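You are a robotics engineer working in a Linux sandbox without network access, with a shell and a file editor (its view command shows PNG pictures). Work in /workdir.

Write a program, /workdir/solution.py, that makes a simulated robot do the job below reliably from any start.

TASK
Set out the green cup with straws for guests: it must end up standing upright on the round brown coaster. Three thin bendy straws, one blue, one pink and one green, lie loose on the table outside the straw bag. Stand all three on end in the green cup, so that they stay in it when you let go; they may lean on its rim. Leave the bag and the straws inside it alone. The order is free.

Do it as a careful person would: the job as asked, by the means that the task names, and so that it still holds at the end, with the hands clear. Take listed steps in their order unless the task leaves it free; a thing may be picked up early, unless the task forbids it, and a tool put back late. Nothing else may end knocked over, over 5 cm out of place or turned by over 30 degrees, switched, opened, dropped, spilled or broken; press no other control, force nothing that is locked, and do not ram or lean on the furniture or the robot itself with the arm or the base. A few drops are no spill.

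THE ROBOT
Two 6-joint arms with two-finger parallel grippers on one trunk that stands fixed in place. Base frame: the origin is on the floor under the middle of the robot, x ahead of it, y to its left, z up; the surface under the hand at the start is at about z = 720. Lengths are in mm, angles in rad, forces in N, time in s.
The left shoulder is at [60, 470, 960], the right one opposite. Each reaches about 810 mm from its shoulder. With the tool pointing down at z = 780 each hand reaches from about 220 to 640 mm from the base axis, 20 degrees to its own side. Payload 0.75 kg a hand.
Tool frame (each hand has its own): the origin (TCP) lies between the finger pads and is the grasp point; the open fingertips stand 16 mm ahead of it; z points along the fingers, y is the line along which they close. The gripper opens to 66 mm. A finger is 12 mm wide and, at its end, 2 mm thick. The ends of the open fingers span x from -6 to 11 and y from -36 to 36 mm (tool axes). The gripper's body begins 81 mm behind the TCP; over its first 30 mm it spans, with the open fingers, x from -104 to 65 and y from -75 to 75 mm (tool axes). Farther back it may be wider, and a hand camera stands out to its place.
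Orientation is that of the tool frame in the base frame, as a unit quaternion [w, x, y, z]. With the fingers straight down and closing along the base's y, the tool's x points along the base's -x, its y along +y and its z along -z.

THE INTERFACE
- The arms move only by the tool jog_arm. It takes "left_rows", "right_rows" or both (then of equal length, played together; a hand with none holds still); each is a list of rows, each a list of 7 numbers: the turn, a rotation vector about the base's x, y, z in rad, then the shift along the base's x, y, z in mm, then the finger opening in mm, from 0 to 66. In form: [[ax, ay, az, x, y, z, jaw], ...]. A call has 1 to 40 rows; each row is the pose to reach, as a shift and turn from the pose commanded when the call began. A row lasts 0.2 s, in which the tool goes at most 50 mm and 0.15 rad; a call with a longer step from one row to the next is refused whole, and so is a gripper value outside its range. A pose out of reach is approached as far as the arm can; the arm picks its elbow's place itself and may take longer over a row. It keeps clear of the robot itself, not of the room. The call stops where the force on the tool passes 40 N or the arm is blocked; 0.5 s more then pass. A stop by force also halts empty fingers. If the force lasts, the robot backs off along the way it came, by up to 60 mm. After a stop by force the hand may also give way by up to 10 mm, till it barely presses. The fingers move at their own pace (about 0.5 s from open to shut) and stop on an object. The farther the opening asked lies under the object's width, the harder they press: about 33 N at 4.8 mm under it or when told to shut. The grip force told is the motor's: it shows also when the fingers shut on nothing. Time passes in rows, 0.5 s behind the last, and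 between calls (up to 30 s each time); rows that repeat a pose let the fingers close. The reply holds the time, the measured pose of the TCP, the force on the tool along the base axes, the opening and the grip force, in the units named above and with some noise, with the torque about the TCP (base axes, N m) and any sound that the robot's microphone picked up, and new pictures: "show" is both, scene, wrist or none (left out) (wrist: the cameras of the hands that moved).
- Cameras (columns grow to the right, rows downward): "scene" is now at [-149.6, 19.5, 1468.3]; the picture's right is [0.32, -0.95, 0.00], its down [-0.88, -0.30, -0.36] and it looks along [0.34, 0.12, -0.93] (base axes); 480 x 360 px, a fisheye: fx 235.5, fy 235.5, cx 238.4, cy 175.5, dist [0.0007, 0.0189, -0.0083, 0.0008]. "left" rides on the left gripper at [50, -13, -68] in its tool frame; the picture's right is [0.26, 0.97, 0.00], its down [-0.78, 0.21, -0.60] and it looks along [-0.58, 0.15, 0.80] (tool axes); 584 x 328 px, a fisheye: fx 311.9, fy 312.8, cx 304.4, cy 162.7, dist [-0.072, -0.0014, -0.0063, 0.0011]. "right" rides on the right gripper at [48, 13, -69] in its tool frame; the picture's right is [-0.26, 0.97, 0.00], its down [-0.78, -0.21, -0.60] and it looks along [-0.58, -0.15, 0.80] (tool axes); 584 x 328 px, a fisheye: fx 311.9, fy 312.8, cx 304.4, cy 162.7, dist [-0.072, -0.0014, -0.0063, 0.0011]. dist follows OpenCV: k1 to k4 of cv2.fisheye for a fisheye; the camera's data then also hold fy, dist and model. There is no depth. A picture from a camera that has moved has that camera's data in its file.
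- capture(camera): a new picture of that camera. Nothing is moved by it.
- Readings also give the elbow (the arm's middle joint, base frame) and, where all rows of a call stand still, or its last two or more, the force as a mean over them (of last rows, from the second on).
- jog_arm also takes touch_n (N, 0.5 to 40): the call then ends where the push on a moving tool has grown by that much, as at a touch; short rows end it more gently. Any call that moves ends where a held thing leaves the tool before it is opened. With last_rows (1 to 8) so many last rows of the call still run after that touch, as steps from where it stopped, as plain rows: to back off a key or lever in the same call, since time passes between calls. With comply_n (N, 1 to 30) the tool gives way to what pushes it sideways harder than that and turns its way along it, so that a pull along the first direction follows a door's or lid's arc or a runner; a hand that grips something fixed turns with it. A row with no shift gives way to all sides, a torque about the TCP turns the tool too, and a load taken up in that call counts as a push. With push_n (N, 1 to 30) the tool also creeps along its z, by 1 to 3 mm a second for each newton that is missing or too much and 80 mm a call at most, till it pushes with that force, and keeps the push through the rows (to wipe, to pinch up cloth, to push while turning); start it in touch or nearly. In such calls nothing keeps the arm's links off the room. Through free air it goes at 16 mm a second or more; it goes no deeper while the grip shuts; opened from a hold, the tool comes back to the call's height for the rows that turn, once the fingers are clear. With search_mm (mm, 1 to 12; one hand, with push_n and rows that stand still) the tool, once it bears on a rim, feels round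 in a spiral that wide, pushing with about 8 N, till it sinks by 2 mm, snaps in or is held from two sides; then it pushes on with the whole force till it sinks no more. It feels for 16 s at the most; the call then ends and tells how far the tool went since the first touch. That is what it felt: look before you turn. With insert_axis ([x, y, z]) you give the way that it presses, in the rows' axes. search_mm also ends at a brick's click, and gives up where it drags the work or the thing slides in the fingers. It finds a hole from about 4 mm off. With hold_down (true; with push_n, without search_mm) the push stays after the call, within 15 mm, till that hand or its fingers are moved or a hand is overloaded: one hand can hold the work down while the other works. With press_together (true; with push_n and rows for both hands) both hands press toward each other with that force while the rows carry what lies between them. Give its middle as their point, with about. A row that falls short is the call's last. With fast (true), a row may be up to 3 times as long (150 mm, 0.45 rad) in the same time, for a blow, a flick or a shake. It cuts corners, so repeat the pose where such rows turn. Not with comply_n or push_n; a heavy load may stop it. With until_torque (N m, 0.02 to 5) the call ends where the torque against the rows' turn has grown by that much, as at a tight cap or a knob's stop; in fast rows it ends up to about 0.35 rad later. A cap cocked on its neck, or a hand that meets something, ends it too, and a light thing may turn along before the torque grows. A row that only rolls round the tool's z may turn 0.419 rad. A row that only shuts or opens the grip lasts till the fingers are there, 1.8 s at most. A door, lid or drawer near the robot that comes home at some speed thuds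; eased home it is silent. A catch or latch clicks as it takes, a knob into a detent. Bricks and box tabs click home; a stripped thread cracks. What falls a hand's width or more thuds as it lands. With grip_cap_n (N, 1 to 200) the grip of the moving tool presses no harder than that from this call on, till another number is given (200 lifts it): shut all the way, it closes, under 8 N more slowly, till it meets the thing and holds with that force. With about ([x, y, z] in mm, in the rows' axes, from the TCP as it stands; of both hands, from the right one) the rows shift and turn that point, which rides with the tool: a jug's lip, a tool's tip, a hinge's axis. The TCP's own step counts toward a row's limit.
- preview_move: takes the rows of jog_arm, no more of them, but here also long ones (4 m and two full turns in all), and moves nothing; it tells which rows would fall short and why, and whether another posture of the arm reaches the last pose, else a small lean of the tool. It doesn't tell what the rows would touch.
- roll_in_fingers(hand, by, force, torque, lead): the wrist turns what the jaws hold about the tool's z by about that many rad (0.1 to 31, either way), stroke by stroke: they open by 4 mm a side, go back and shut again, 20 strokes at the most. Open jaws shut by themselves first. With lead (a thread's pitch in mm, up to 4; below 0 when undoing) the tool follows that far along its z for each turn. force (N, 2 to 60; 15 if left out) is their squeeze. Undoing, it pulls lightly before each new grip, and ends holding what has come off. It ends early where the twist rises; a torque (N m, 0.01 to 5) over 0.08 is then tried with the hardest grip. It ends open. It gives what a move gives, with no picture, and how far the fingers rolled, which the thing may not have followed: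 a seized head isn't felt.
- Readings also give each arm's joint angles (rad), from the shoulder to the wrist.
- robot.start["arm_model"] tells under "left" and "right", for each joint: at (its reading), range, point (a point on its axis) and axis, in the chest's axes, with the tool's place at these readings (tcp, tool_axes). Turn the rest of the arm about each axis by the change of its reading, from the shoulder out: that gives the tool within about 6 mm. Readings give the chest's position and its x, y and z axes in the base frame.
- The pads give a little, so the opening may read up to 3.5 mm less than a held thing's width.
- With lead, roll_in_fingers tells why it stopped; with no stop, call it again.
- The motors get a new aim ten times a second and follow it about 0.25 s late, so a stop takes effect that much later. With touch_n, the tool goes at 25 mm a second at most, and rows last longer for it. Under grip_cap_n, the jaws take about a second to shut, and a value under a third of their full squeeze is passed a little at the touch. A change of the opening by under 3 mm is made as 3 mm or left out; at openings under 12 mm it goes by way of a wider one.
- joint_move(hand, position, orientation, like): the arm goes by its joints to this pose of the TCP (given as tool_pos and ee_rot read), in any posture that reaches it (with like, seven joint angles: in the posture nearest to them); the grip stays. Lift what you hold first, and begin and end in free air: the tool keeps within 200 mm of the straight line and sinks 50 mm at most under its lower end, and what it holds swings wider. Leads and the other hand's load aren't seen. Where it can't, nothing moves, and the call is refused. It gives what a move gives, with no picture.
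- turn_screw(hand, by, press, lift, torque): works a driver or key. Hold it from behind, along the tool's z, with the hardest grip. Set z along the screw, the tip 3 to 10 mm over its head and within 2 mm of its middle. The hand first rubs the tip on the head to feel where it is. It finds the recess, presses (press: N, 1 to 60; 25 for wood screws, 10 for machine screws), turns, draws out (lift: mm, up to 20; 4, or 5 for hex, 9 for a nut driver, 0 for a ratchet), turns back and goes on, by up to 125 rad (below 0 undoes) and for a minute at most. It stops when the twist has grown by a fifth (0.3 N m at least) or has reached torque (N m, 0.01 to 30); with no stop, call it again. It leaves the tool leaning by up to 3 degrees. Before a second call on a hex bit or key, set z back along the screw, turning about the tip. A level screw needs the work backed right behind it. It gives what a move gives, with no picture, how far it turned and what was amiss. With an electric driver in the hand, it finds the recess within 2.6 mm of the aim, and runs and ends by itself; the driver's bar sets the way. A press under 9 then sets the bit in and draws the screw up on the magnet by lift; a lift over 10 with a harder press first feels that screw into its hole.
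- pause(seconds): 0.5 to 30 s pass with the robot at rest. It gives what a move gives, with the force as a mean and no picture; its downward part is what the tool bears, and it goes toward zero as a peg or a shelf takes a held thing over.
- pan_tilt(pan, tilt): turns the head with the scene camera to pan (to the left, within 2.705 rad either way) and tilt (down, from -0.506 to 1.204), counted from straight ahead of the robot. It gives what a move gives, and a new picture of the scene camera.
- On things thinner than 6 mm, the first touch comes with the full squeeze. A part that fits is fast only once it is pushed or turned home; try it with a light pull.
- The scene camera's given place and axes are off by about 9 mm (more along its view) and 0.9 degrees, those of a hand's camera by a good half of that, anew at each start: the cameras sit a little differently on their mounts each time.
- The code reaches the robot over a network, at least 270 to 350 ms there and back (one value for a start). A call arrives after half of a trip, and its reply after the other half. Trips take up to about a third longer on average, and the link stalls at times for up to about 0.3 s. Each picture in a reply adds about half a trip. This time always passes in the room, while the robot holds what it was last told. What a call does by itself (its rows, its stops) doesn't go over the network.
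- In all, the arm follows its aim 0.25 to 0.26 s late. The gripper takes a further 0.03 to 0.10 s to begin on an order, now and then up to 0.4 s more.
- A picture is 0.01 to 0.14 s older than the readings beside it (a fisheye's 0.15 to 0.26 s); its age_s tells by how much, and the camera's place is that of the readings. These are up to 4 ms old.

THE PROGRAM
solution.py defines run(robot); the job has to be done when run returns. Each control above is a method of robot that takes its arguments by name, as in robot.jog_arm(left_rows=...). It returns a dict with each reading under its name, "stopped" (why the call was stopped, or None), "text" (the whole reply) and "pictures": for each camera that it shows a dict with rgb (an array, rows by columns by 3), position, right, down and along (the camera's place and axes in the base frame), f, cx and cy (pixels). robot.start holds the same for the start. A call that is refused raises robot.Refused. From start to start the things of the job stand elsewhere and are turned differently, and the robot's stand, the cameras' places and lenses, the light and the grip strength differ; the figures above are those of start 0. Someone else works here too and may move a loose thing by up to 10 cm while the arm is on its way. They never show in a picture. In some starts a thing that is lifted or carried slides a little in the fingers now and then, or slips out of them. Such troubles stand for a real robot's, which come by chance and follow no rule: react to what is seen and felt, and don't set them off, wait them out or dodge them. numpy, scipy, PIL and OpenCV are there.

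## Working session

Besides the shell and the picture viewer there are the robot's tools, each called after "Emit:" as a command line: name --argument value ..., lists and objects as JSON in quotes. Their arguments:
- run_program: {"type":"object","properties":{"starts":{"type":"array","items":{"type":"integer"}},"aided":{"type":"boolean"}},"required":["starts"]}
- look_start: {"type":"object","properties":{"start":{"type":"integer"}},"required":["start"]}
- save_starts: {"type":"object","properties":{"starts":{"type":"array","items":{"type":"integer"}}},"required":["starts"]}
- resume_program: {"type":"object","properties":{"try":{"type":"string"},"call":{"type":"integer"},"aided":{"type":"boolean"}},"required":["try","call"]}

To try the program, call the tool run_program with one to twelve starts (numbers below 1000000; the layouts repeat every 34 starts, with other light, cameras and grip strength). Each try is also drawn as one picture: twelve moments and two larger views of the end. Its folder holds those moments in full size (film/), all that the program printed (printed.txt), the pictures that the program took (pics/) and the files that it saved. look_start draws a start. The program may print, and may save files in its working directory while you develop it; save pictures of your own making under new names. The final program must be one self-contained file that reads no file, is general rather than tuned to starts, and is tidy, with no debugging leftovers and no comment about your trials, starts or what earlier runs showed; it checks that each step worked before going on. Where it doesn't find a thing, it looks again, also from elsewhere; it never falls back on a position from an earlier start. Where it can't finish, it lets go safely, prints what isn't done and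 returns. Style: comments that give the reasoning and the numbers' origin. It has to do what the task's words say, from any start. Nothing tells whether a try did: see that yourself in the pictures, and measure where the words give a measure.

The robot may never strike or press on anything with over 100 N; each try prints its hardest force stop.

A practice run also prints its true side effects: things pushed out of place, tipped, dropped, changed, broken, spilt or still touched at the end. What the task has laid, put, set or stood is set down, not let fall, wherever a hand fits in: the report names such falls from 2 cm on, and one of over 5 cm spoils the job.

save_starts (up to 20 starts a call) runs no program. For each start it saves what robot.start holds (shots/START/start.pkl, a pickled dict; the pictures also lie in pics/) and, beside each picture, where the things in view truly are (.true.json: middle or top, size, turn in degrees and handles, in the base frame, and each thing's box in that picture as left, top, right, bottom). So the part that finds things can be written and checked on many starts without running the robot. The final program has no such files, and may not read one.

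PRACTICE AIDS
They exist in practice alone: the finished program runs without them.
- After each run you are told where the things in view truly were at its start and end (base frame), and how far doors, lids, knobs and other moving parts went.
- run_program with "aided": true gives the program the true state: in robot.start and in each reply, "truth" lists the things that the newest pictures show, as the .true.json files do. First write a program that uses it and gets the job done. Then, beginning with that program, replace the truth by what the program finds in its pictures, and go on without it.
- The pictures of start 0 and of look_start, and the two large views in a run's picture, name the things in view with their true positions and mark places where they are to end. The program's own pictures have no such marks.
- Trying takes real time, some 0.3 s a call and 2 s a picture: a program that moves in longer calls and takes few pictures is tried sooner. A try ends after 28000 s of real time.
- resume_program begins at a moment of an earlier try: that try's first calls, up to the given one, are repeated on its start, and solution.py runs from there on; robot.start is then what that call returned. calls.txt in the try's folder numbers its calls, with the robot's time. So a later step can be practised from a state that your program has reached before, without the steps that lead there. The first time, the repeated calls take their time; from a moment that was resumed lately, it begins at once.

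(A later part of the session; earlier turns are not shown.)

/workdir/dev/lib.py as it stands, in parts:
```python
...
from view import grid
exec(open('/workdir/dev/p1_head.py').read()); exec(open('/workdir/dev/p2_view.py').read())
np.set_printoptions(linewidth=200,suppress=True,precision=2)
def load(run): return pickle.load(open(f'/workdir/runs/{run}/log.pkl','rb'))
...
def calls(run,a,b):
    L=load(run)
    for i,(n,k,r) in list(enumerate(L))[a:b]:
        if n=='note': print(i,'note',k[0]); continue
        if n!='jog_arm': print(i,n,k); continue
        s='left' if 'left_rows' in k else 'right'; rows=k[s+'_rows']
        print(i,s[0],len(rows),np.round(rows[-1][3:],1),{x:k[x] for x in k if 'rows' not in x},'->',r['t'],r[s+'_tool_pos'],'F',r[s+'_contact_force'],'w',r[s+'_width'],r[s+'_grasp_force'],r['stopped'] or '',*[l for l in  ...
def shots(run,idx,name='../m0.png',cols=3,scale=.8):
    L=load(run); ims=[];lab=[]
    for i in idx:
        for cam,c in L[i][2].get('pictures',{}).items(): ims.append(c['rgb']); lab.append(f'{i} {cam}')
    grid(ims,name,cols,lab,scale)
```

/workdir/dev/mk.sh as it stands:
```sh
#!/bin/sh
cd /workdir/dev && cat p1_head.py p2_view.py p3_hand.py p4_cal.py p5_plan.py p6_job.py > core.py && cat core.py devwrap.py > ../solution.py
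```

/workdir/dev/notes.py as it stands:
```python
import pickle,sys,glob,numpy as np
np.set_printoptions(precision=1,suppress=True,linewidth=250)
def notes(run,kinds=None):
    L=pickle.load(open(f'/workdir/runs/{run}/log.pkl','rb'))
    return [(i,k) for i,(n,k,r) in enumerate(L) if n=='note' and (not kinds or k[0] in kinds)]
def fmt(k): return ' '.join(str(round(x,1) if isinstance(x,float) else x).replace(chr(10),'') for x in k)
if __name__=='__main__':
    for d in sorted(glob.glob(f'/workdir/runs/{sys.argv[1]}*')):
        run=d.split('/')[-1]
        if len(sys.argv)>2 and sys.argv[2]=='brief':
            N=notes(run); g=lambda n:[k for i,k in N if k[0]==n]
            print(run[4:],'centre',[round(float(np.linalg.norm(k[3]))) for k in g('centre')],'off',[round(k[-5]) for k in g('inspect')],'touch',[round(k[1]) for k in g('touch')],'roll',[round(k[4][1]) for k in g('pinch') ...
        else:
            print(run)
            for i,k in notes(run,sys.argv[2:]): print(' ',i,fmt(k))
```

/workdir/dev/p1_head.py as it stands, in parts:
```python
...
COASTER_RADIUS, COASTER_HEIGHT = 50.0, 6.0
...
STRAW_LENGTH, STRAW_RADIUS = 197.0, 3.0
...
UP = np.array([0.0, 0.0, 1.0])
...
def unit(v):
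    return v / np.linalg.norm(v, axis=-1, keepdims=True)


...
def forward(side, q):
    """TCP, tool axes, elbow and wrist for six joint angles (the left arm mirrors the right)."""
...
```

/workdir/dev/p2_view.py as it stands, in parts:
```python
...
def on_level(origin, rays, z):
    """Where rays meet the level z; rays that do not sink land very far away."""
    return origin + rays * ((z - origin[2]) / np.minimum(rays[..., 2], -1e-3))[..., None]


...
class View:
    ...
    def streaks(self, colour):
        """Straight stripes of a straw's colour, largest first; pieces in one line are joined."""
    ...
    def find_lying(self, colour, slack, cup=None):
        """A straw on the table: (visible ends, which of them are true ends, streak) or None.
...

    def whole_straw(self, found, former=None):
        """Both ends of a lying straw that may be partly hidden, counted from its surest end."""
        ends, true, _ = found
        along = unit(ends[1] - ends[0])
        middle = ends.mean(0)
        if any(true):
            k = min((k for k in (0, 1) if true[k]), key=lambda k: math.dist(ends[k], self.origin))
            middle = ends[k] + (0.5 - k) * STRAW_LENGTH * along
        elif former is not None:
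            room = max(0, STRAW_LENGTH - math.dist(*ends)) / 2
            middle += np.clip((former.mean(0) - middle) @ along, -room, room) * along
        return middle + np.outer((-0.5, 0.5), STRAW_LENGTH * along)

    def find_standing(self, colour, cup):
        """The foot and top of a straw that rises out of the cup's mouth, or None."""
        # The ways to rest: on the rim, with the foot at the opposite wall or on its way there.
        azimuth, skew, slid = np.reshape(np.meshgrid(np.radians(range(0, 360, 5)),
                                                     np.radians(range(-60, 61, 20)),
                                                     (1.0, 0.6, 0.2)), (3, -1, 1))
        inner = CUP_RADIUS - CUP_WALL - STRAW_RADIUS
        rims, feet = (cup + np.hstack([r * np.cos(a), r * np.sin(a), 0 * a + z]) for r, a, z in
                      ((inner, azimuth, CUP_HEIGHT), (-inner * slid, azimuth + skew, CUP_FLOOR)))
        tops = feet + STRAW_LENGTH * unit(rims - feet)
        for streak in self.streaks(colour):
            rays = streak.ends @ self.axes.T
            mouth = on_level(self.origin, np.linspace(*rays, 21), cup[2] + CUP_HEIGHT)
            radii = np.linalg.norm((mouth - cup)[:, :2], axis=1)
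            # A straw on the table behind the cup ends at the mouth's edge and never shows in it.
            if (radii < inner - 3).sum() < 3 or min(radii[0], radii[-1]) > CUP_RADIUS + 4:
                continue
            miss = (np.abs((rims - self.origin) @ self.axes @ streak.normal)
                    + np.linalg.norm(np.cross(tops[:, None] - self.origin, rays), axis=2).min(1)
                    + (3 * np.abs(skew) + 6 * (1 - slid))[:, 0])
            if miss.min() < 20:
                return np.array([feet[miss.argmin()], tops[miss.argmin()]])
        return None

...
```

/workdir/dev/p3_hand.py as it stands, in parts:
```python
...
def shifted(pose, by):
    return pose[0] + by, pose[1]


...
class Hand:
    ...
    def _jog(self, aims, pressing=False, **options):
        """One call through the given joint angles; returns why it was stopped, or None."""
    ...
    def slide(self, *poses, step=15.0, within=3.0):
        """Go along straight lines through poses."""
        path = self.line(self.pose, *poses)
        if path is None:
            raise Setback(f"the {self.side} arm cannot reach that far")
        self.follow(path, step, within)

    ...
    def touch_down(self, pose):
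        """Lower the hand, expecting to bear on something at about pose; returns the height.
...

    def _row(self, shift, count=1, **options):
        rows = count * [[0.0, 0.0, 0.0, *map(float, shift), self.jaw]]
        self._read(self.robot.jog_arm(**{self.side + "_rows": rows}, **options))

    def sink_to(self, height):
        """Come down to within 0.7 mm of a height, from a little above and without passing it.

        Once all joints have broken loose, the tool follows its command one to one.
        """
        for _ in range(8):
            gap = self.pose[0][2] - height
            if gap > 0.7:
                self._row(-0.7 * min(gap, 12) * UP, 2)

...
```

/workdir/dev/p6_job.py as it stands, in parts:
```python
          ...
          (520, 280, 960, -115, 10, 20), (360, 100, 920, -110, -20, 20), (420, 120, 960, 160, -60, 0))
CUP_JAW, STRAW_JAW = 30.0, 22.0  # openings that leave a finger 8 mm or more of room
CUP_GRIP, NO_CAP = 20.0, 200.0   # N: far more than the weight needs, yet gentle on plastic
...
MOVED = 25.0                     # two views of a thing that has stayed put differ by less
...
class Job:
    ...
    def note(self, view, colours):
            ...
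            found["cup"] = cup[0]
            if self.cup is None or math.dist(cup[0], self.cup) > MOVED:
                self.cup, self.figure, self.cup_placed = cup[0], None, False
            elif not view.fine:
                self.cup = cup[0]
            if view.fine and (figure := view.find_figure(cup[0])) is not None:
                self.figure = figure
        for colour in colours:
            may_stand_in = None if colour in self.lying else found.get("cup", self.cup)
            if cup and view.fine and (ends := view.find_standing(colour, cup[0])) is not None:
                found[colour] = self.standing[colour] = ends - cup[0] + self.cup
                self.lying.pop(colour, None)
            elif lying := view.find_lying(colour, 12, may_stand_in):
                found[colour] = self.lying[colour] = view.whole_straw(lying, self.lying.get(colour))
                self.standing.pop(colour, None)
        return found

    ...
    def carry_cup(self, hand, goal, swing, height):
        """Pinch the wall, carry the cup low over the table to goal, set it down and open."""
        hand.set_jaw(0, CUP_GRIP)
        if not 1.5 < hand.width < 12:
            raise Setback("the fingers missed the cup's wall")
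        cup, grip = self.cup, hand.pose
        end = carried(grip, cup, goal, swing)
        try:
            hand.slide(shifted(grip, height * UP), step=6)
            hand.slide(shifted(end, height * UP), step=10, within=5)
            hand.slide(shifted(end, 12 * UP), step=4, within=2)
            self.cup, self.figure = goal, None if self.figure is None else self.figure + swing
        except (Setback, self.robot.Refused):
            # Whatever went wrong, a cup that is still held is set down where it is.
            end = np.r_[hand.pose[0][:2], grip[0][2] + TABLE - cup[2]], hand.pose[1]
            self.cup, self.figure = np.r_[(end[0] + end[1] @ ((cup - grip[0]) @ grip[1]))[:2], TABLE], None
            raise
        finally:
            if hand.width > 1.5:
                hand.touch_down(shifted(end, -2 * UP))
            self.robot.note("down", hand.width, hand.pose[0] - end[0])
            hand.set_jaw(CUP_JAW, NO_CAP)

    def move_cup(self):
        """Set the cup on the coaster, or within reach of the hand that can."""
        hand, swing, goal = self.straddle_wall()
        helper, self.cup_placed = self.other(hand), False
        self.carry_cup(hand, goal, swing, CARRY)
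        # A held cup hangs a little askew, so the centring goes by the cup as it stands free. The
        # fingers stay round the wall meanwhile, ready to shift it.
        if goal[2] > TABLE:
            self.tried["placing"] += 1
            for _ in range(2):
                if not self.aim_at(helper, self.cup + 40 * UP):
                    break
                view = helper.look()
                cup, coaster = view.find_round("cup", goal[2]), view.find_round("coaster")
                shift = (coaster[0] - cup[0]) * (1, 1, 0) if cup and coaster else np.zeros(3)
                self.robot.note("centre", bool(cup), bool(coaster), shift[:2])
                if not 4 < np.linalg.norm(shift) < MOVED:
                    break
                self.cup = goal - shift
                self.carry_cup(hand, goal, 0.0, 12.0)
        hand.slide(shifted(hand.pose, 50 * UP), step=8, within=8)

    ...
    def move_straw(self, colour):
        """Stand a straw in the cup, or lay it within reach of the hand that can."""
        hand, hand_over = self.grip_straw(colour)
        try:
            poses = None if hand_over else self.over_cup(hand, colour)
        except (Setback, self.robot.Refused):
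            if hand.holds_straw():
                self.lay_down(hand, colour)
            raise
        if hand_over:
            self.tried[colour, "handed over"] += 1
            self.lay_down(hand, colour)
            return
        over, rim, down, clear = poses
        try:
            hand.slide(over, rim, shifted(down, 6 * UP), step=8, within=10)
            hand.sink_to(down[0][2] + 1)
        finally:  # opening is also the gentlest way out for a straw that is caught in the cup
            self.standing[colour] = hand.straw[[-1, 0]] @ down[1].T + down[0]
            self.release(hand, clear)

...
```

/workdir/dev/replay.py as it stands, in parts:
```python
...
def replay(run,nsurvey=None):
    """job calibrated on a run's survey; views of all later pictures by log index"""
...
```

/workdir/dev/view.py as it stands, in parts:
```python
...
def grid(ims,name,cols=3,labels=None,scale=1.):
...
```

```bash
cd /workdir/dev; python3 notes.py 028_start33 rim down centre inspect; python3 notes.py 028_start22 rim down centre; cat > q.py <<'E'
exec(open('/workdir/dev/lib.py').read())
L=load('028_start30'); idx=[i for i,x in enumerate(L) if x[0]=='capture' and 186<i<240 and x[1]['camera']=='right']; print(idx)
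L2=load('028_start33'); idx2=[i for i,x in enumerate(L2) if x[0]=='capture' and 70<i<125]; print(idx2)
ims=[];lab=[]
for LL,ii in ((L,[idx[0],idx[1],idx[3]]),(L2,idx2[:3])):
  for i in ii:
    for cam,p in LL[i][2]['pictures'].items(): ims.append(p['rgb']); lab.append(f'{i} {cam}')
grid(ims,'../m0.png',2,lab,1)
calls('028_start33',66,112)
E
python3 q.py
```

```text
028_start33
  65 rim l [-11.3  -0.2] [3.2 1.3] [-1.3  0.4  0.3]
  73 down 4.8 [3.1 0.4 5.9]
  79 centre True True [-25.4   4.2]
  91 inspect 19.4 2 [545.  -66.2] 0 3
  104 rim r [-4.8 -1.9] [ 1.9 -0.2] [ 0.9 -0.6  0.2]
  114 down 3.6 [1.1 1.4 2.2]
  120 centre True True [-12.9  -3.1]
  128 down 3.3 [0.7 1.3 5.1]
  132 centre True True [-4.6  3.8]
  141 down 3.6 [0.8 0.2 0.9]
  154 inspect 2.7 2 [526.1 -58.2] 0 3
  204 inspect 2.9 2 [526.2 -57.8] 1 2
  254 inspect 3.0 2 [526. -58.] 2 1
  303 inspect 3.2 2 [526.9 -59.9] 3 0
028_start22
  62 rim l [-6.4  1.7] [ 0.7 -2.9] [ 3.  -1.5 -1. ]
  70 down 4.1 [ 0.4 -1.9  1.2]
  75 centre True True [-8.1  4.3]
  82 down 4.4 [ 2.4 -2.5 10.4]
  86 centre True True [-10.9   7.6]
  96 down 1.9 [1.2 0.7 1.1]
  122 rim r [-2.9  1.3] [-0.3  0.1] [-0.2 -2.6  2.6]
  131 down 3.0 [0.7 0.6 2. ]
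  137 centre True True [ 0.2 -0.5]
[191, 195, 204, 213, 217, 226, 235, 239]
[78, 87, 89, 90, 96, 101, 119]
66 l 5 [0. 0. 0. 0.] {'grip_cap_n': 20.0} -> 143.5 [582.4, 174.0, 819.8] F [-5.0, 3.6, 5.6] w 6.3 26.0 
67 l 6 [ 1.8 -2.3 41.1  0. ] {} -> 145.5 [580.2, 175.0, 832.2] F [3.8, -2.7, -9.0] w 5.4 18.6 
68 l 5 [0.5 0.4 9.4 0. ] {} -> 147.3 [581.3, 174.9, 843.3] F [7.4, -8.1, -7.0] w 5.4 19.2 
69 l 21 [ -44.6 -184.2  -13.5    0. ] {} -> 152.4 [540.9, -9.7, 852.5] F [-13.5, 20.5, 3.0] w 4.8 18.6 
70 l 3 [-2.2 -1.2 -5.1  0. ] {} -> 153.8 [539.6, -12.5, 850.0] F [-6.4, 11.5, 3.2] w 4.5 18.3 
71 l 5 [ -1.4   1.6 -16.1   0. ] {} -> 155.6 [538.2, -10.9, 835.1] F [-0.9, 1.1, 4.2] w 4.5 19.1 
72 l 8 [  1.7   1.9 -18.8   0. ] {} -> 158.1 [542.2, -10.5, 829.1] F [-4.5, 6.7, 11.1] w 4.8 20.0 
73 note down
74 l 5 [ 0.  0.  0. 30.] {'grip_cap_n': 200.0} -> 160.1 [542.3, -10.3, 825.3] F [1.3, -2.7, 8.6] w 29.7 0.1 
75 r 12 [  69.7  217.7 -114.1   66. ] {} -> 163.4 [349.3, -213.3, 915.5] F [-9.2, -9.9, -0.9] w 66.0 0.0 
76 r 5 [ 5.2  3.8 17.  66. ] {} -> 165.2 [353.9, -208.3, 920.9] F [2.6, 2.3, -5.6] w 66.0 0.1 
77 pause {'seconds': 0.5}
78 capture {'camera': 'right'}
79 note centre
80 l 8 [ 3.1 -4.5 83.4 30. ] {} -> 169.6 [539.9, -11.1, 863.1] F [0.4, -0.4, -9.2] w 30.0 0.0 
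81 l 5 [ 0.3 -0.2 10.6 30. ] {} -> 171.4 [541.3, -12.8, 877.5] F [7.5, -10.7, -6.9] w 30.0 0.1 
82 l 34 [-175.3  136.8  105.1   30. ] {} -> 179.1 [369.9, 117.3, 1003.0] F [11.9, -15.3, 0.6] w 30.0 0.1 
83 l 13 [ -3.    3.1 -16.6  30. ] {} -> 182.5 [365.6, 122.0, 987.1] F [12.6, -14.9, 1.4] w 30.0 0.1 
84 l 1 [ 0.  0.  0. 66.] {} -> 183.8 [365.9, 121.9, 987.5] F [11.4, -13.7, 1.9] w 66.0 0.1 
85 r 4 [-1.2 -1.9 64.7 66. ] {} -> 185.5 [354.2, -207.8, 984.1] F [0.9, 0.9, -9.8] w 66.0 0.0 
86 pause {'seconds': 0.5}
87 capture {'camera': 'left'}
88 pause {'seconds': 0.5}
89 capture {'camera': 'right'}
90 capture {'camera': 'scene'}
91 note inspect
92 l 14 [-76.9 305.   41.3  66. ] {} -> 193.8 [291.5, 426.2, 1042.3] F [13.3, -2.9, 3.4] w 66.0 0.1 
93 l 5 [  0.4   1.  -14.3  66. ] {} -> 195.6 [288.0, 429.1, 1033.2] F [-1.6, 0.0, 3.6] w 66.0 0.1 
94 r 9 [122.4 142.1 -80.7  66. ] {} -> 198.3 [476.3, -69.3, 912.5] F [-12.8, -14.1, 0.0] w 66.0 0.0 
95 pause {'seconds': 0.5}
96 capture {'camera': 'right'}
97 r 1 [ 0.  0.  0. 30.] {} -> 201.4 [476.7, -68.4, 912.9] F [-9.7, -10.3, 1.2] w 30.0 0.0 
98 r 7 [ 43.5  22.5 -61.8  30. ] {} -> 203.6 [518.5, -43.6, 852.4] F [-10.0, -10.4, 3.1] w 30.0 0.0 
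99 r 3 [ 3.   1.8 14.2 30. ] {} -> 205.1 [521.5, -42.0, 856.7] F [0.6, 0.1, 0.8] w 30.0 0.1 
100 pause {'seconds': 0.5}
101 capture {'camera': 'right'}
102 r 2 [-0.4 -0.8 -9.9 30. ] {} -> 208.1 [521.8, -42.2, 854.6] F [-18.1, -16.9, 0.1] w 30.0 0.0 
103 r 12 [ -0.4  -2.8 -37.1  30. ] {} -> 211.4 [522.5, -43.9, 823.0] F [3.3, 3.3, 5.1] w 30.0 0.0 
104 note rim
105 r 5 [0. 0. 0. 0.] {'grip_cap_n': 20.0} -> 214.0 [522.9, -44.8, 821.5] F [0.3, 1.8, 5.1] w 3.9 20.1 
106 r 6 [ 2.   3.7 43.8  0. ] {} -> 216.0 [520.4, -47.7, 830.6] F [0.6, 1.3, -9.1] w 3.6 19.6 
107 r 7 [ 2.1  3.3 15.2  0. ] {} -> 218.3 [522.6, -43.0, 845.8] F [2.7, 2.6, -8.8] w 3.6 19.8 
108 r 3 [-10.3   9.9  -2.4   0. ] {} -> 219.7 [513.5, -33.7, 847.2] F [-2.3, -3.3, -7.7] w 3.6 19.4 
109 r 5 [ -3.2  -2.7 -29.6   0. ] {} -> 221.5 [514.9, -32.3, 845.9] F [5.6, 4.9, 3.9] w 3.6 19.3 
110 r 5 [ -1.2  -0.9 -10.6   0. ] {} -> 223.3 [513.4, -33.3, 837.5] F [-1.8, -0.8, 4.5] w 3.6 19.2 
111 r 3 [ 0.8 -1.5 -3.9  0. ] {} -> 224.8 [511.6, -34.7, 830.2] F [-15.0, -15.3, 2.7] w 3.6 19.7 
```

View /workdir/m0.png

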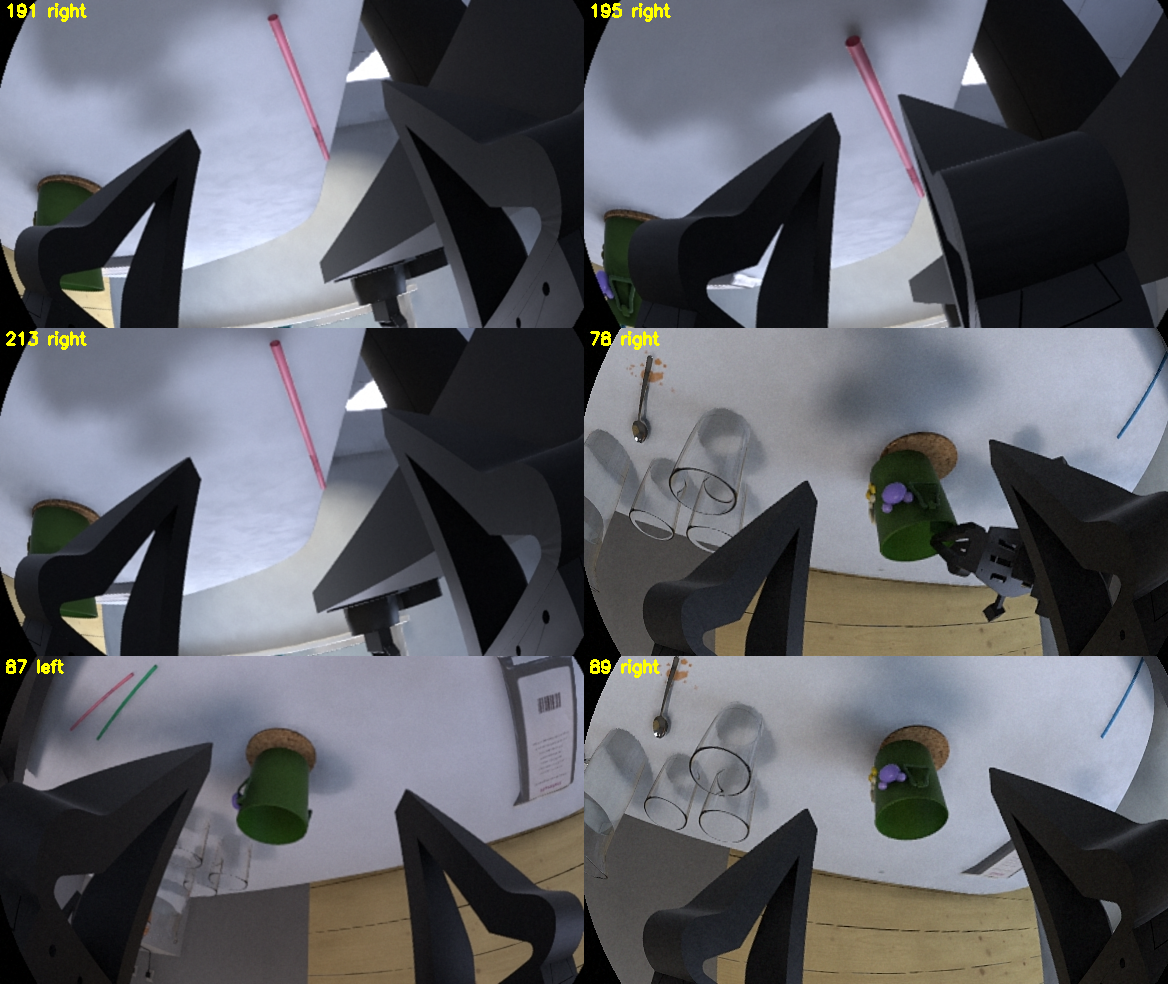

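```bash
cd /workdir/dev; cat > q.py <<'E'
exec(open('/workdir/dev/replay.py').read().split("if __name__")[0])
L,j,view,idx,views=replay('028_start30')
for i in (191,195,213,217,235,239):
    v=view(i)
    for s in v.streaks('pink'):
        e=on_level(v.origin,s.ends@v.axes.T,723); print(i,e[:,:2].ravel(),round(math.dist(*e)),s.beyond,round(s.width*np.linalg.norm(e-v.origin,axis=1).mean(),1))
calls('028_start4',166,180)
shots('028_start4',[i for i,x in enumerate(load('028_start4')) if x[0]=='capture' and 165<i<188 and x[1]['camera']!='scene'],cols=3,scale=.8)
E
python3 q.py; python3 notes.py 028_start4 pinch over
```

```text
191 [ 252.84 -181.09  202.45   19.22] 207 ['table', 'table'] 6.8
195 [ 252.08 -181.68  200.06   23.18] 211 ['thing', 'table'] 7.8
213 [ 252.62 -180.88  202.14   19.06] 206 ['table', 'table'] 6.8
217 [ 252.92 -181.72  200.83   23.7 ] 212 ['thing', 'table'] 7.6
235 [ 252.23 -180.35  238.45 -126.27] 56 ['table', 'hidden'] 6.1
239 [ 252.79 -180.54  236.79 -118.13] 64 ['thing', 'hidden'] 6.1
166 note held
167 l 9 [ 6.4  6.4 54.8  6.5] {} -> 343.3 [264.7, 82.3, 782.1] F [7.3, -11.9, -8.4] w 6.2 0.7 
168 l 34 [308.2  88.1 243.    6.5] {} -> 351.3 [575.8, 165.7, 1038.6] F [3.7, -1.2, 6.5] w 6.2 0.4 
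169 r 18 [ 69.4 391.8 -19.1  66. ] {} -> 355.8 [363.7, -40.9, 1003.0] F [-9.7, -15.2, -3.4] w 65.9 0.0 
170 r 5 [ 1.4  0.2 21.1 66. ] {} -> 357.7 [365.9, -37.8, 1012.4] F [-5.6, -5.4, -7.2] w 65.9 0.1 
171 pause {'seconds': 0.5}
172 capture {'camera': 'right'}
173 note over
174 l 20 [ -20.2    3.6 -144.2    6.5] {} -> 364.6 [556.2, 172.0, 894.7] F [5.0, -0.8, 4.3] w 6.2 1.3 
175 l 8 [ 0.5 -1.5 18.3  6.5] {} -> 367.1 [554.8, 171.5, 892.6] F [9.5, -2.3, -5.9] w 6.2 0.7 
176 l 8 [ 2.8 -0.2 21.5  6.5] {} -> 369.5 [554.9, 170.0, 907.1] F [-3.5, -0.8, -9.1] w 6.2 0.7 
177 l 1 [ 0.  0.  0. 22.] {} -> 370.6 [555.3, 169.8, 908.5] F [2.4, -1.9, -7.9] w 22.3 0.0 
178 l 9 [-25.8  47.1  24.8  22. ] {} -> 373.3 [534.2, 215.6, 940.5] F [16.1, -6.1, -5.3] w 22.3 0.1 
179 l 15 [-227.1   72.8   47.5   22. ] {} -> 377.2 [308.3, 288.4, 1003.9] F [11.0, -7.0, 2.3] w 22.3 0.0 
028_start4
  103 pinch blue l 25 [0. 0.]  [0.8 1.3]
  126 over -30.0 True 0.4 [-1.  -2.9]
  153 pinch pink l 25 [15. -4.]  [-1.   0.9]
  173 over 0.0 True 0.2 [-0.4 -2.7]
  198 pinch green r 25 [30.  0.]  [-0. -0.]
  222 over -90.0 True -0.1 [-0.4  0.9]
```

View /workdir/m0.png

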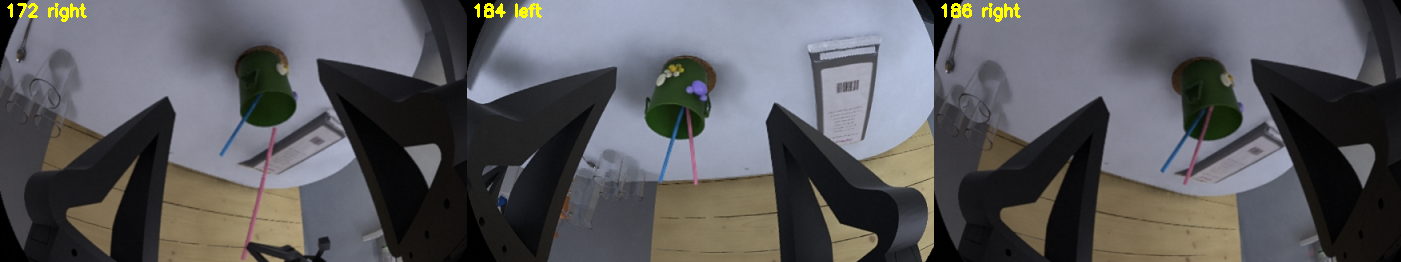

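```bash
cd /workdir/dev; python3 - <<'E'
def sub(f,a,b,n=1):
    s=open(f).read(); assert s.count(a)==n,(f,a,s.count(a)); open(f,'w').write(s.replace(a,b))
s=open('p2_view.py').read()
a=s.index('    def whole_straw('); b=s.index('    def find_standing(')
s=s[:a]+'''    def whole_straw(self, found, former=None):
        """Both ends of a lying straw that may be partly hidden.

        The nearer end is the surer one: the far end, seen at a flat angle, may be 15 mm off.
        """
        ends, true, _ = found
        along, hidden = unit(ends[1] - ends[0]), STRAW_LENGTH - math.dist(*ends)
        near = int(np.linalg.norm(ends - self.origin, axis=1).argmin())
        by_end = ends + np.outer((0.5, -0.5), STRAW_LENGTH * along)
        middle = ends.mean(0)
        if true[near] or hidden < 5:
            middle = by_end[near]
        elif former is not None:
            room = hidden / 2 + 15
            middle += np.clip((former.mean(0) - middle) @ along, -room, room) * along
        elif true[1 - near]:
            middle = by_end[1 - near]
        return middle + np.outer((-0.5, 0.5), STRAW_LENGTH * along)

'''+s[b:]
open('p2_view.py','w').write(s)
sub('p6_job.py','''            may_stand_in = None if colour in self.lying else found.get("cup", self.cup)
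''','''            # A straw that is known to lie is recognised on weaker evidence.
            slack, may_stand_in = (30, None) if colour in self.lying else (15, found.get("cup", self.cup))
''')
sub('p6_job.py','view.find_lying(colour, 12, may_stand_in)','view.find_lying(colour, slack, may_stand_in)')
sub('p6_job.py','CUP_JAW, STRAW_JAW = 30.0, 22.0','CUP_JAW, STRAW_JAW = 42.0, 22.0')
sub('p6_job.py','''                hand.touch_down(shifted(end, -2 * UP))
''','''                hand.touch_down(shifted(end, -2 * UP))
                hand.ease_off()
''')
sub('p3_hand.py','''    def _row(self, shift''','''    def ease_off(self):
        """Take the command back to where the tool is, so that it stays there when it lets go."""
        self.lead, excess = np.zeros(6), self.lead
        back = forward(self.side, self.readings)[0] - forward(self.side, self.readings + excess)[0]
        self._row(back, 2)

    def _row(self, shift''')
sub('p6_job.py','''                if not 4 < np.linalg.norm(shift) < MOVED:
''','''                if not 4 < np.linalg.norm(shift) < COASTER_RADIUS:
''')
sub('p6_job.py','''            hand.slide(over, rim, shifted(down, 6 * UP), step=8, within=10)
            hand.sink_to(down[0][2] + 1)
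''','''            # Where the arm turns from rising to sinking, its play may carry it 20 mm too far.
            hand.slide(over, rim, shifted(down, 22 * UP), step=8, within=15)
            hand.sink_to(down[0][2] + 1)
''')
E
grep -n "def touch_down" -A22 p3_hand.py
```

```text
131:    def touch_down(self, pose):
132-        """Lower the hand, expecting to bear on something at about pose; returns the height.
133-
134-        Friction drowns the force reading, so the touch is told by the tool staying behind.
135-        """
136-        for depth in (4, 8, 12):
137-            self.feel(shifted(pose, -depth * UP), pressing=True)
138-            if self.pose[0][2] > pose[0][2] - depth + 3.5:
139-                break
140-        return self.pose[0][2]
141-
142-    def ease_off(self):
143-        """Take the command back to where the tool is, so that it stays there when it lets go."""
144-        self.lead, excess = np.zeros(6), self.lead
145-        back = forward(self.side, self.readings)[0] - forward(self.side, self.readings + excess)[0]
146-        self._row(back, 2)
147-
148-    def _row(self, shift, count=1, **options):
149-        rows = count * [[0.0, 0.0, 0.0, *map(float, shift), self.jaw]]
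150-        self._read(self.robot.jog_arm(**{self.side + "_rows": rows}, **options))
151-
152-    def sink_to(self, height):
153-        """Come down to within 0.7 mm of a height, from a little above and without passing it.
```

```bash
cd /workdir/dev; python3 - <<'E'
s=open('p3_hand.py').read()
a=s.index('    def ease_off(self):'); b=s.index('    def _row(self, shift')
s=s[:a]+'''    def ease_off(self):
        """Stop pressing, so that the tool does not spring forward when the fingers open."""
        self._jog(2 * [self.joints])

'''+s[b:]
s=s.replace('''        for _ in range(8):
            gap =''','''        for _ in range(10):
            gap =''')
open('p3_hand.py','w').write(s)
E
./mk.sh; python3 -c "import ast;ast.parse(open('/workdir/solution.py').read())"
```

```text
(no output)
```

Emit:
run_program --starts '[35,37,40,8,9,11,14,15,18,21,23,24]'

```text
start 35: the program ran to its end; ended at 536 s after 246 calls; force stops 0; side effects: none; picture: runs/029_start35/film.png
truly, at the start (base frame, mm): green straw cup middle [620.0, 204.0, 772.0], turned 142.0 degrees; coaster middle [537.0, 10.0, 723.0], turned -29.0 degrees; short bendy straw middle [454.0, 240.0, 723.0], turned -34.0 degrees; short bendy straw middle [367.0, 33.0, 723.0], turned 61.0 degrees; short bendy straw middle [428.0, -170.0, 723.0], turned -130.0 degrees; straw bag middle [654.0, 382.0, 731.0]; tumbler middle [603.0, -250.0, 766.0], turned -90.0 degrees
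truly, at the end (base frame, mm): green straw cup middle [531.0, 1.0, 778.0], turned 122.0 degrees; coaster middle [537.0, 10.0, 723.0], turned -28.0 degrees; short bendy straw middle [519.0, -14.0, 812.0], turned 79.0 degrees; short bendy straw middle [553.0, 24.0, 810.0], turned 33.0 degrees; short bendy straw middle [528.0, 27.0, 811.0], turned 95.0 degrees; teaspoon middle [583.0, -370.0, 727.0], turned -10.0 degrees; sponge middle [573.0, -620.0, 736.0]
truly, parts that move: far loop of the green cup turns from 0 (shut) to 160 (open) degrees: 0 at the start, 0 to 2.2 on the way, 2.2 at the end; near loop of the green cup turns from 0 (shut) to 160 (open) degrees: 0 at the start, 0 to 2.7 on the way, 0.6 at the end
Done.

start 37: the program ran to its end; ended at 599 s after 294 calls; force stops 0; side effects: none; picture: runs/029_start37/film.png
truly, at the start (base frame, mm): green straw cup middle [602.0, 286.0, 772.0], turned 53.0 degrees; coaster middle [592.0, 76.0, 723.0], turned 123.0 degrees; short bendy straw middle [306.0, -87.0, 723.0], turned -43.0 degrees; short bendy straw middle [473.0, -25.0, 723.0], turned 170.0 degrees; short bendy straw middle [525.0, -168.0, 723.0], turned -45.0 degrees; near loop of the green cup middle [617.0, 236.0, 793.0], turned to 0.0 degrees (shut 0.0, open 160.0); straw bag middle [440.0, 485.0, 731.0]
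truly, at the end (base frame, mm): green straw cup middle [592.0, 80.0, 778.0], turned 32.0 degrees; coaster middle [592.0, 76.0, 723.0], turned 123.0 degrees; short bendy straw middle [589.0, 48.0, 812.0], turned -73.0 degrees; short bendy straw middle [612.0, 92.0, 811.0], turned 37.0 degrees; short bendy straw middle [576.0, 63.0, 810.0], turned 21.0 degrees; straw bag middle [440.0, 485.0, 731.0]
truly, parts that move: near loop of the green cup turns from 0 (shut) to 160 (open) degrees: 0 at the start, 0 to 1.8 on the way, 1.7 at the end; far loop of the green cup turns from 0 (shut) to 160 (open) degrees: 0 at the start, 0 to 3.4 on the way, 1.6 at the end
Setback: the cup is not under the hand any more
Done.

start 40: the program ran to its end; ended at 494 s after 242 calls; force stops 0; side effects: none; picture: runs/029_start40/film.png
truly, at the start (base frame, mm): green straw cup middle [609.0, 166.0, 772.0], turned -102.0 degrees; coaster middle [492.0, -28.0, 723.0], turned -47.0 degrees; short bendy straw middle [365.0, 156.0, 723.0], turned -72.0 degrees; short bendy straw middle [321.0, -25.0, 723.0], turned -4.0 degrees; short bendy straw middle [294.0, -190.0, 723.0], turned -90.0 degrees; near loop of the green cup middle [574.0, 206.0, 793.0], turned to 0.0 degrees (shut 0.0, open 160.0); tumbler middle [544.0, -300.0, 766.0], turned -90.0 degrees; tumbler middle [654.0, -290.0, 766.0], turned -90.0 degrees; teaspoon middle [524.0, -420.0, 727.0], turned -10.0 degrees; straw bag middle [704.0, 332.0, 731.0]; tumbler middle [659.0, -390.0, 766.0], turned -90.0 degrees
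truly, at the end (base frame, mm): green straw cup middle [497.0, -28.0, 778.0], turned -96.0 degrees; coaster middle [492.0, -28.0, 723.0], turned -47.0 degrees; short bendy straw middle [490.0, -51.0, 810.0], turned 87.0 degrees; green cup top [489.0, -28.0, 730.0], turned -96.0 degrees; short bendy straw middle [497.0, -5.0, 810.0], turned -123.0 degrees; short bendy straw middle [518.0, -28.0, 814.0], turned -167.0 degrees; teaspoon middle [524.0, -420.0, 727.0], turned -10.0 degrees; tumbler middle [544.0, -300.0, 766.0], turned -90.0 degrees; water jug middle [644.0, -550.0, 825.0], turned -110.0 degrees; sponge middle [514.0, -670.0, 736.0]
truly, parts that move: near loop of the green cup turns from 0 (shut) to 160 (open) degrees: 0 at the start, 0 to 1.8 on the way, 1.7 at the end; far loop of the green cup turns from 0 (shut) to 160 (open) degrees: 0 at the start, 0 to 5 on the way, 3 at the end
Done.

start 8: the program ran to its end; ended at 556 s after 251 calls; force stops 0; side effects: none; picture: runs/029_start8/film.png
truly, at the start (base frame, mm): green straw cup middle [543.0, 2.0, 772.0], turned -14.0 degrees; coaster middle [579.0, -165.0, 723.0], turned 138.0 degrees; short bendy straw middle [405.0, 14.0, 723.0], turned 131.0 degrees; green cup top [542.0, -6.0, 724.0], turned -14.0 degrees; short bendy straw middle [291.0, -272.0, 723.0], turned 149.0 degrees; short bendy straw middle [431.0, -247.0, 723.0], turned -83.0 degrees; near loop of the green cup middle [502.0, -32.0, 793.0], turned to 0.0 degrees (shut 0.0, open 160.0); straw bag middle [654.0, 232.0, 731.0]; tumbler middle [670.0, -452.0, 766.0], turned -90.0 degrees; tumbler middle [780.0, -442.0, 766.0], turned -90.0 degrees
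truly, at the end (base frame, mm): green straw cup middle [581.0, -156.0, 778.0], turned -13.0 degrees; coaster middle [579.0, -165.0, 723.0], turned 138.0 degrees; short bendy straw middle [580.0, -138.0, 812.0], turned -115.0 degrees; short bendy straw middle [599.0, -178.0, 810.0], turned 145.0 degrees; short bendy straw middle [607.0, -161.0, 812.0], turned 36.0 degrees; near loop of the green cup middle [541.0, -190.0, 799.0], turned to 0.4 degrees (shut 0.0, open 160.0)
truly, parts that move: near loop of the green cup turns from 0 (shut) to 160 (open) degrees: 0 at the start, 0 to 0.4 on the way, 0.4 at the end; far loop of the green cup turns from 0 (shut) to 160 (open) degrees: 0 at the start, 0 to 0.2 on the way, 0.1 at the end
Done.

start 9: the program ran to its end; ended at 698 s after 338 calls; force stops 0; side effects: none; picture: runs/029_start9/film.png
truly, at the start (base frame, mm): green straw cup middle [663.0, 131.0, 772.0], turned 20.0 degrees; coaster middle [493.0, -112.0, 723.0], turned -13.0 degrees; short bendy straw middle [523.0, 51.0, 723.0], turned 88.0 degrees; short bendy straw middle [410.0, -316.0, 723.0], turned 5.0 degrees; short bendy straw middle [477.0, -272.0, 723.0], turned -175.0 degrees; tumbler middle [670.0, -386.0, 766.0], turned -90.0 degrees; teaspoon middle [650.0, -506.0, 727.0], turned -10.0 degrees; tumbler middle [780.0, -376.0, 766.0], turned -90.0 degrees
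truly, at the end (base frame, mm): green straw cup middle [486.0, -104.0, 778.0], turned 32.0 degrees; coaster middle [493.0, -112.0, 723.0], turned -13.0 degrees; short bendy straw middle [472.0, -123.0, 810.0], turned 32.0 degrees; green cup top [491.0, -110.0, 730.0], turned 32.0 degrees; short bendy straw middle [510.0, -125.0, 811.0], turned -16.0 degrees; short bendy straw middle [515.0, -105.0, 811.0], turned -144.0 degrees
truly, parts that move: near loop of the green cup turns from 0 (shut) to 160 (open) degrees: 0 at the start, 0 to 0.4 on the way, 0.4 at the end; far loop of the green cup turns from 0 (shut) to 160 (open) degrees: 0 at the start, 0 to 0.7 on the way, 0.7 at the end
Setback: there is no room to lay the blue straw down
Done.

start 11: the program ran to its end; ended at 547 s after 255 calls; force stops 0; side effects: none; picture: runs/029_start11/film.png
truly, at the start (base frame, mm): green straw cup middle [598.0, 158.0, 772.0], turned 122.0 degrees; coaster middle [519.0, -67.0, 723.0], turned 25.0 degrees; short bendy straw middle [400.0, 198.0, 723.0], turned -10.0 degrees; green cup top [604.0, 163.0, 724.0], turned 122.0 degrees; short bendy straw middle [263.0, 51.0, 723.0], turned 34.0 degrees; short bendy straw middle [347.0, -140.0, 723.0], turned -90.0 degrees; far loop of the green cup middle [558.0, 173.0, 793.0], turned to 0.0 degrees (shut 0.0, open 160.0); tumbler middle [597.0, -250.0, 766.0], turned -90.0 degrees; tumbler middle [707.0, -240.0, 766.0], turned -90.0 degrees; teaspoon middle [577.0, -370.0, 727.0], turned -10.0 degrees; tumbler middle [712.0, -340.0, 766.0], turned -90.0 degrees
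truly, at the end (base frame, mm): green straw cup middle [505.0, -66.0, 778.0], turned 58.0 degrees; coaster middle [519.0, -67.0, 723.0], turned 25.0 degrees; short bendy straw middle [496.0, -87.0, 811.0], turned -117.0 degrees; green cup top [512.0, -70.0, 730.0], turned 58.0 degrees; short bendy straw middle [494.0, -49.0, 812.0], turned 99.0 degrees; short bendy straw middle [534.0, -64.0, 810.0], turned 17.0 degrees; teaspoon middle [577.0, -370.0, 727.0], turned -10.0 degrees; sponge middle [567.0, -620.0, 736.0]; tumbler middle [597.0, -250.0, 766.0], turned -90.0 degrees; near loop of the green cup middle [524.0, -115.0, 799.0], turned to 0.6 degrees (shut 0.0, open 160.0)
truly, parts that move: far loop of the green cup turns from 0 (shut) to 160 (open) degrees: 0 at the start, 0 to 2 on the way, 2 at the end; near loop of the green cup turns from 0 (shut) to 160 (open) degrees: 0 at the start, 0 to 1.3 on the way, 0.6 at the end
Done.

start 14: the program ran to its end; ended at 537 s after 256 calls; force stops 0; side effects: none; picture: runs/029_start14/film.png
truly, at the start (base frame, mm): green straw cup middle [453.0, 80.0, 772.0], turned 131.0 degrees; coaster middle [597.0, -117.0, 723.0], turned -86.0 degrees; short bendy straw middle [337.0, -114.0, 723.0], turned 132.0 degrees; green cup top [458.0, 86.0, 724.0], turned 131.0 degrees; short bendy straw middle [266.0, -330.0, 723.0], turned 84.0 degrees; short bendy straw middle [471.0, -271.0, 723.0], turned 177.0 degrees; far loop of the green cup middle [411.0, 88.0, 793.0], turned to 0.0 degrees (shut 0.0, open 160.0); near loop of the green cup middle [505.0, 84.0, 793.0], turned to 0.0 degrees (shut 0.0, open 160.0); straw bag middle [654.0, 232.0, 731.0]; tumbler middle [597.0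, -400.0, 766.0], turned -90.0 degrees
truly, at the end (base frame, mm): green straw cup middle [590.0, -114.0, 778.0], turned 112.0 degrees; coaster middle [597.0, -117.0, 723.0], turned -86.0 degrees; short bendy straw middle [620.0, -110.0, 810.0], turned -11.0 degrees; short bendy straw middle [621.0, -103.0, 811.0], turned -11.0 degrees; short bendy straw middle [598.0, -85.0, 811.0], turned 64.0 degrees; tumbler middle [597.0, -400.0, 766.0], turned -90.0 degrees; teaspoon middle [577.0, -520.0, 727.0], turned -10.0 degrees
truly, parts that move: far loop of the green cup turns from 0 (shut) to 160 (open) degrees: 0 at the start, 0 to 1.3 on the way, 1.1 at the end; near loop of the green cup turns from 0 (shut) to 160 (open) degrees: 0 at the start, 0 to 2.8 on the way, 2 at the end
Done.

start 15: the program ran to its end; ended at 594 s after 274 calls; force stops 0; side effects: none; picture: runs/029_start15/film.png
truly, at the start (base frame, mm): green straw cup middle [560.0, 149.0, 772.0], turned -34.0 degrees; coaster middle [516.0, -49.0, 723.0], turned -15.0 degrees; short bendy straw middle [298.0, 110.0, 723.0], turned 147.0 degrees; short bendy straw middle [267.0, -161.0, 723.0], turned -93.0 degrees; short bendy straw middle [537.0, -213.0, 723.0], turned -50.0 degrees; near loop of the green cup middle [511.0, 132.0, 793.0], turned to 0.0 degrees (shut 0.0, open 160.0)
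truly, at the end (base frame, mm): green straw cup middle [509.0, -42.0, 778.0], turned 6.0 degrees; coaster middle [516.0, -49.0, 723.0], turned -15.0 degrees; short bendy straw middle [507.0, -72.0, 810.0], turned 93.0 degrees; short bendy straw middle [534.0, -57.0, 810.0], turned 175.0 degrees; short bendy straw middle [490.0, -32.0, 813.0], turned 108.0 degrees
truly, parts that move: near loop of the green cup turns from 0 (shut) to 160 (open) degrees: 0 at the start, 0 to 1.2 on the way, 1.1 at the end; far loop of the green cup turns from 0 (shut) to 160 (open) degrees: 0 at the start, 0 to 1.9 on the way, 1.9 at the end
Setback: the cup is not under the hand any more
Done.

start 18: the program ran to its end; ended at 569 s after 265 calls; force stops 0; side effects: none; picture: runs/029_start18/film.png
truly, at the start (base frame, mm): green straw cup middle [688.0, 179.0, 772.0], turned -116.0 degrees; coaster middle [492.0, 47.0, 723.0], turned 144.0 degrees; short bendy straw middle [330.0, 234.0, 723.0], turned 128.0 degrees; green cup top [681.0, 182.0, 724.0], turned -116.0 degrees; short bendy straw middle [234.0, -12.0, 723.0], turned -104.0 degrees; short bendy straw middle [350.0, -40.0, 723.0], turned -90.0 degrees; near loop of the green cup middle [665.0, 226.0, 793.0], turned to 0.0 degrees (shut 0.0, open 160.0); tumbler middle [600.0, -150.0, 766.0], turned -90.0 degrees; teaspoon middle [580.0, -270.0, 727.0], turned -10.0 degrees
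truly, at the end (base frame, mm): green straw cup middle [494.0, 44.0, 778.0], turned -140.0 degrees; coaster middle [492.0, 47.0, 723.0], turned 144.0 degrees; short bendy straw middle [515.0, 44.0, 812.0], turned 139.0 degrees; green cup top [489.0, 49.0, 730.0], turned -140.0 degrees; short bendy straw middle [488.0, 73.0, 811.0], turned -109.0 degrees; short bendy straw middle [511.0, 61.0, 811.0], turned -177.0 degrees; lid middle [630.0, -650.0, 951.0], turned -90.0 degrees; sponge middle [570.0, -520.0, 736.0]; lid middle [720.0, -560.0, 998.0], turned -90.0 degrees; juice carton middle [630.0, -650.0, 836.0], turned -90.0 degrees; near loop of the green cup middle [492.0, 96.0, 799.0], turned to 1.3 degrees (shut 0.0, open 160.0)
truly, parts that move: near loop of the green cup turns from 0 (shut) to 160 (open) degrees: 0 at the start, 0 to 1.3 on the way, 1.3 at the end; far loop of the green cup turns from 0 (shut) to 160 (open) degrees: 0 at the start, 0 to 0.8 on the way, 0.8 at the end
Setback: the pink straw is not seen under the hand
Done.

start 21: the program ran to its end; ended at 574 s after 277 calls; force stops 0; side effects: none; picture: runs/029_start21/film.png
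truly, at the start (base frame, mm): green straw cup middle [558.0, -13.0, 772.0], turned 14.0 degrees; coaster middle [580.0, -149.0, 723.0], turned -73.0 degrees; short bendy straw middle [280.0, 4.0, 723.0], turned -1.0 degrees; green cup top [561.0, -20.0, 724.0], turned 14.0 degrees; short bendy straw middle [274.0, -272.0, 723.0], turned -129.0 degrees; short bendy straw middle [439.0, -235.0, 723.0], turned -99.0 degrees; tumbler middle [630.0, -350.0, 766.0], turned -90.0 degrees; teaspoon middle [610.0, -470.0, 727.0], turned -10.0 degrees; near loop of the green cup middle [537.0, -61.0, 793.0], turned to 0.0 degrees (shut 0.0, open 160.0); tumbler middle [740.0, -340.0, 766.0], turned -90.0 degrees; tumbler middle [745.0, -440.0, 766.0], turned -90.0 degrees; water jug middle [731.0, -600.0, 825.0], turned -110.0 degrees
truly, at the end (base frame, mm): green straw cup middle [581.0, -136.0, 778.0], turned 21.0 degrees; coaster middle [580.0, -149.0, 723.0], turned -73.0 degrees; short bendy straw middle [588.0, -118.0, 811.0], turned 60.0 degrees; short bendy straw middle [608.0, -131.0, 812.0], turned 177.0 degrees; short bendy straw middle [609.0, -139.0, 811.0], turned -3.0 degrees; near loop of the green cup middle [567.0, -187.0, 799.0], turned to 1.9 degrees (shut 0.0, open 160.0); tumbler middle [630.0, -350.0, 766.0], turned -90.0 degrees
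truly, parts that move: near loop of the green cup turns from 0 (shut) to 160 (open) degrees: 0 at the start, 0 to 2.1 on the way, 1.9 at the end; far loop of the green cup turns from 0 (shut) to 160 (open) degrees: 0 at the start, 0 to 4 on the way, 2.8 at the end
Done.

start 23: the program ran to its end; ended at 526 s after 255 calls; force stops 0; side effects: none; picture: runs/029_start23/film.png
truly, at the start (base frame, mm): green straw cup middle [634.0, 185.0, 772.0], turned 100.0 degrees; coaster middle [545.0, 1.0, 723.0], turned -7.0 degrees; short bendy straw middle [305.0, 254.0, 723.0], turned -73.0 degrees; short bendy straw middle [254.0, -25.0, 723.0], turned 80.0 degrees; short bendy straw middle [463.0, -186.0, 723.0], turned -67.0 degrees; far loop of the green cup middle [602.0, 213.0, 793.0], turned to 0.0 degrees (shut 0.0, open 160.0); tumbler middle [683.0, -250.0, 766.0], turned -90.0 degrees
truly, at the end (base frame, mm): green straw cup middle [535.0, 0.0, 778.0], turned 88.0 degrees; coaster middle [545.0, 1.0, 723.0], turned -6.0 degrees; short bendy straw middle [565.0, 12.0, 811.0], turned 50.0 degrees; green cup top [543.0, 1.0, 730.0], turned 88.0 degrees; short bendy straw middle [557.0, -17.0, 810.0], turned -47.0 degrees; short bendy straw middle [547.0, -25.0, 812.0], turned -52.0 degrees
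truly, parts that move: far loop of the green cup turns from 0 (shut) to 160 (open) degrees: 0 at the start, 0 to 2 on the way, 0.6 at the end; near loop of the green cup turns from 0 (shut) to 160 (open) degrees: 0 at the start, 0 to 6.1 on the way, 4 at the end
Done.

start 24: the program ran to its end; ended at 598 s after 269 calls; force stops 0; side effects: none; picture: runs/029_start24/film.png
truly, at the start (base frame, mm): green straw cup middle [693.0, 285.0, 772.0], turned -178.0 degrees; coaster middle [644.0, 97.0, 723.0], turned 158.0 degrees; short bendy straw middle [277.0, 276.0, 723.0], turned 33.0 degrees; short bendy straw middle [304.0, 85.0, 723.0], turned 166.0 degrees; short bendy straw middle [450.0, -127.0, 723.0], turned -68.0 degrees; far loop of the green cup middle [660.0, 257.0, 793.0], turned to 0.0 degrees (shut 0.0, open 160.0); tumbler middle [670.0, -197.0, 766.0], turned -90.0 degrees
truly, at the end (base frame, mm): green straw cup middle [640.0, 90.0, 778.0], turned 148.0 degrees; coaster middle [644.0, 97.0, 723.0], turned 158.0 degrees; short bendy straw middle [667.0, 103.0, 812.0], turned 18.0 degrees; short bendy straw middle [639.0, 73.0, 810.0], turned 97.0 degrees; short bendy straw middle [629.0, 122.0, 813.0], turned -99.0 degrees
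truly, parts that move: far loop of the green cup turns from 0 (shut) to 160 (open) degrees: 0 at the start, 0 to 0.8 on the way, 0.8 at the end; near loop of the green cup turns from 0 (shut) to 160 (open) degrees: 0 at the start, 0 to 0.6 on the way, 0.2 at the end
Done.
```

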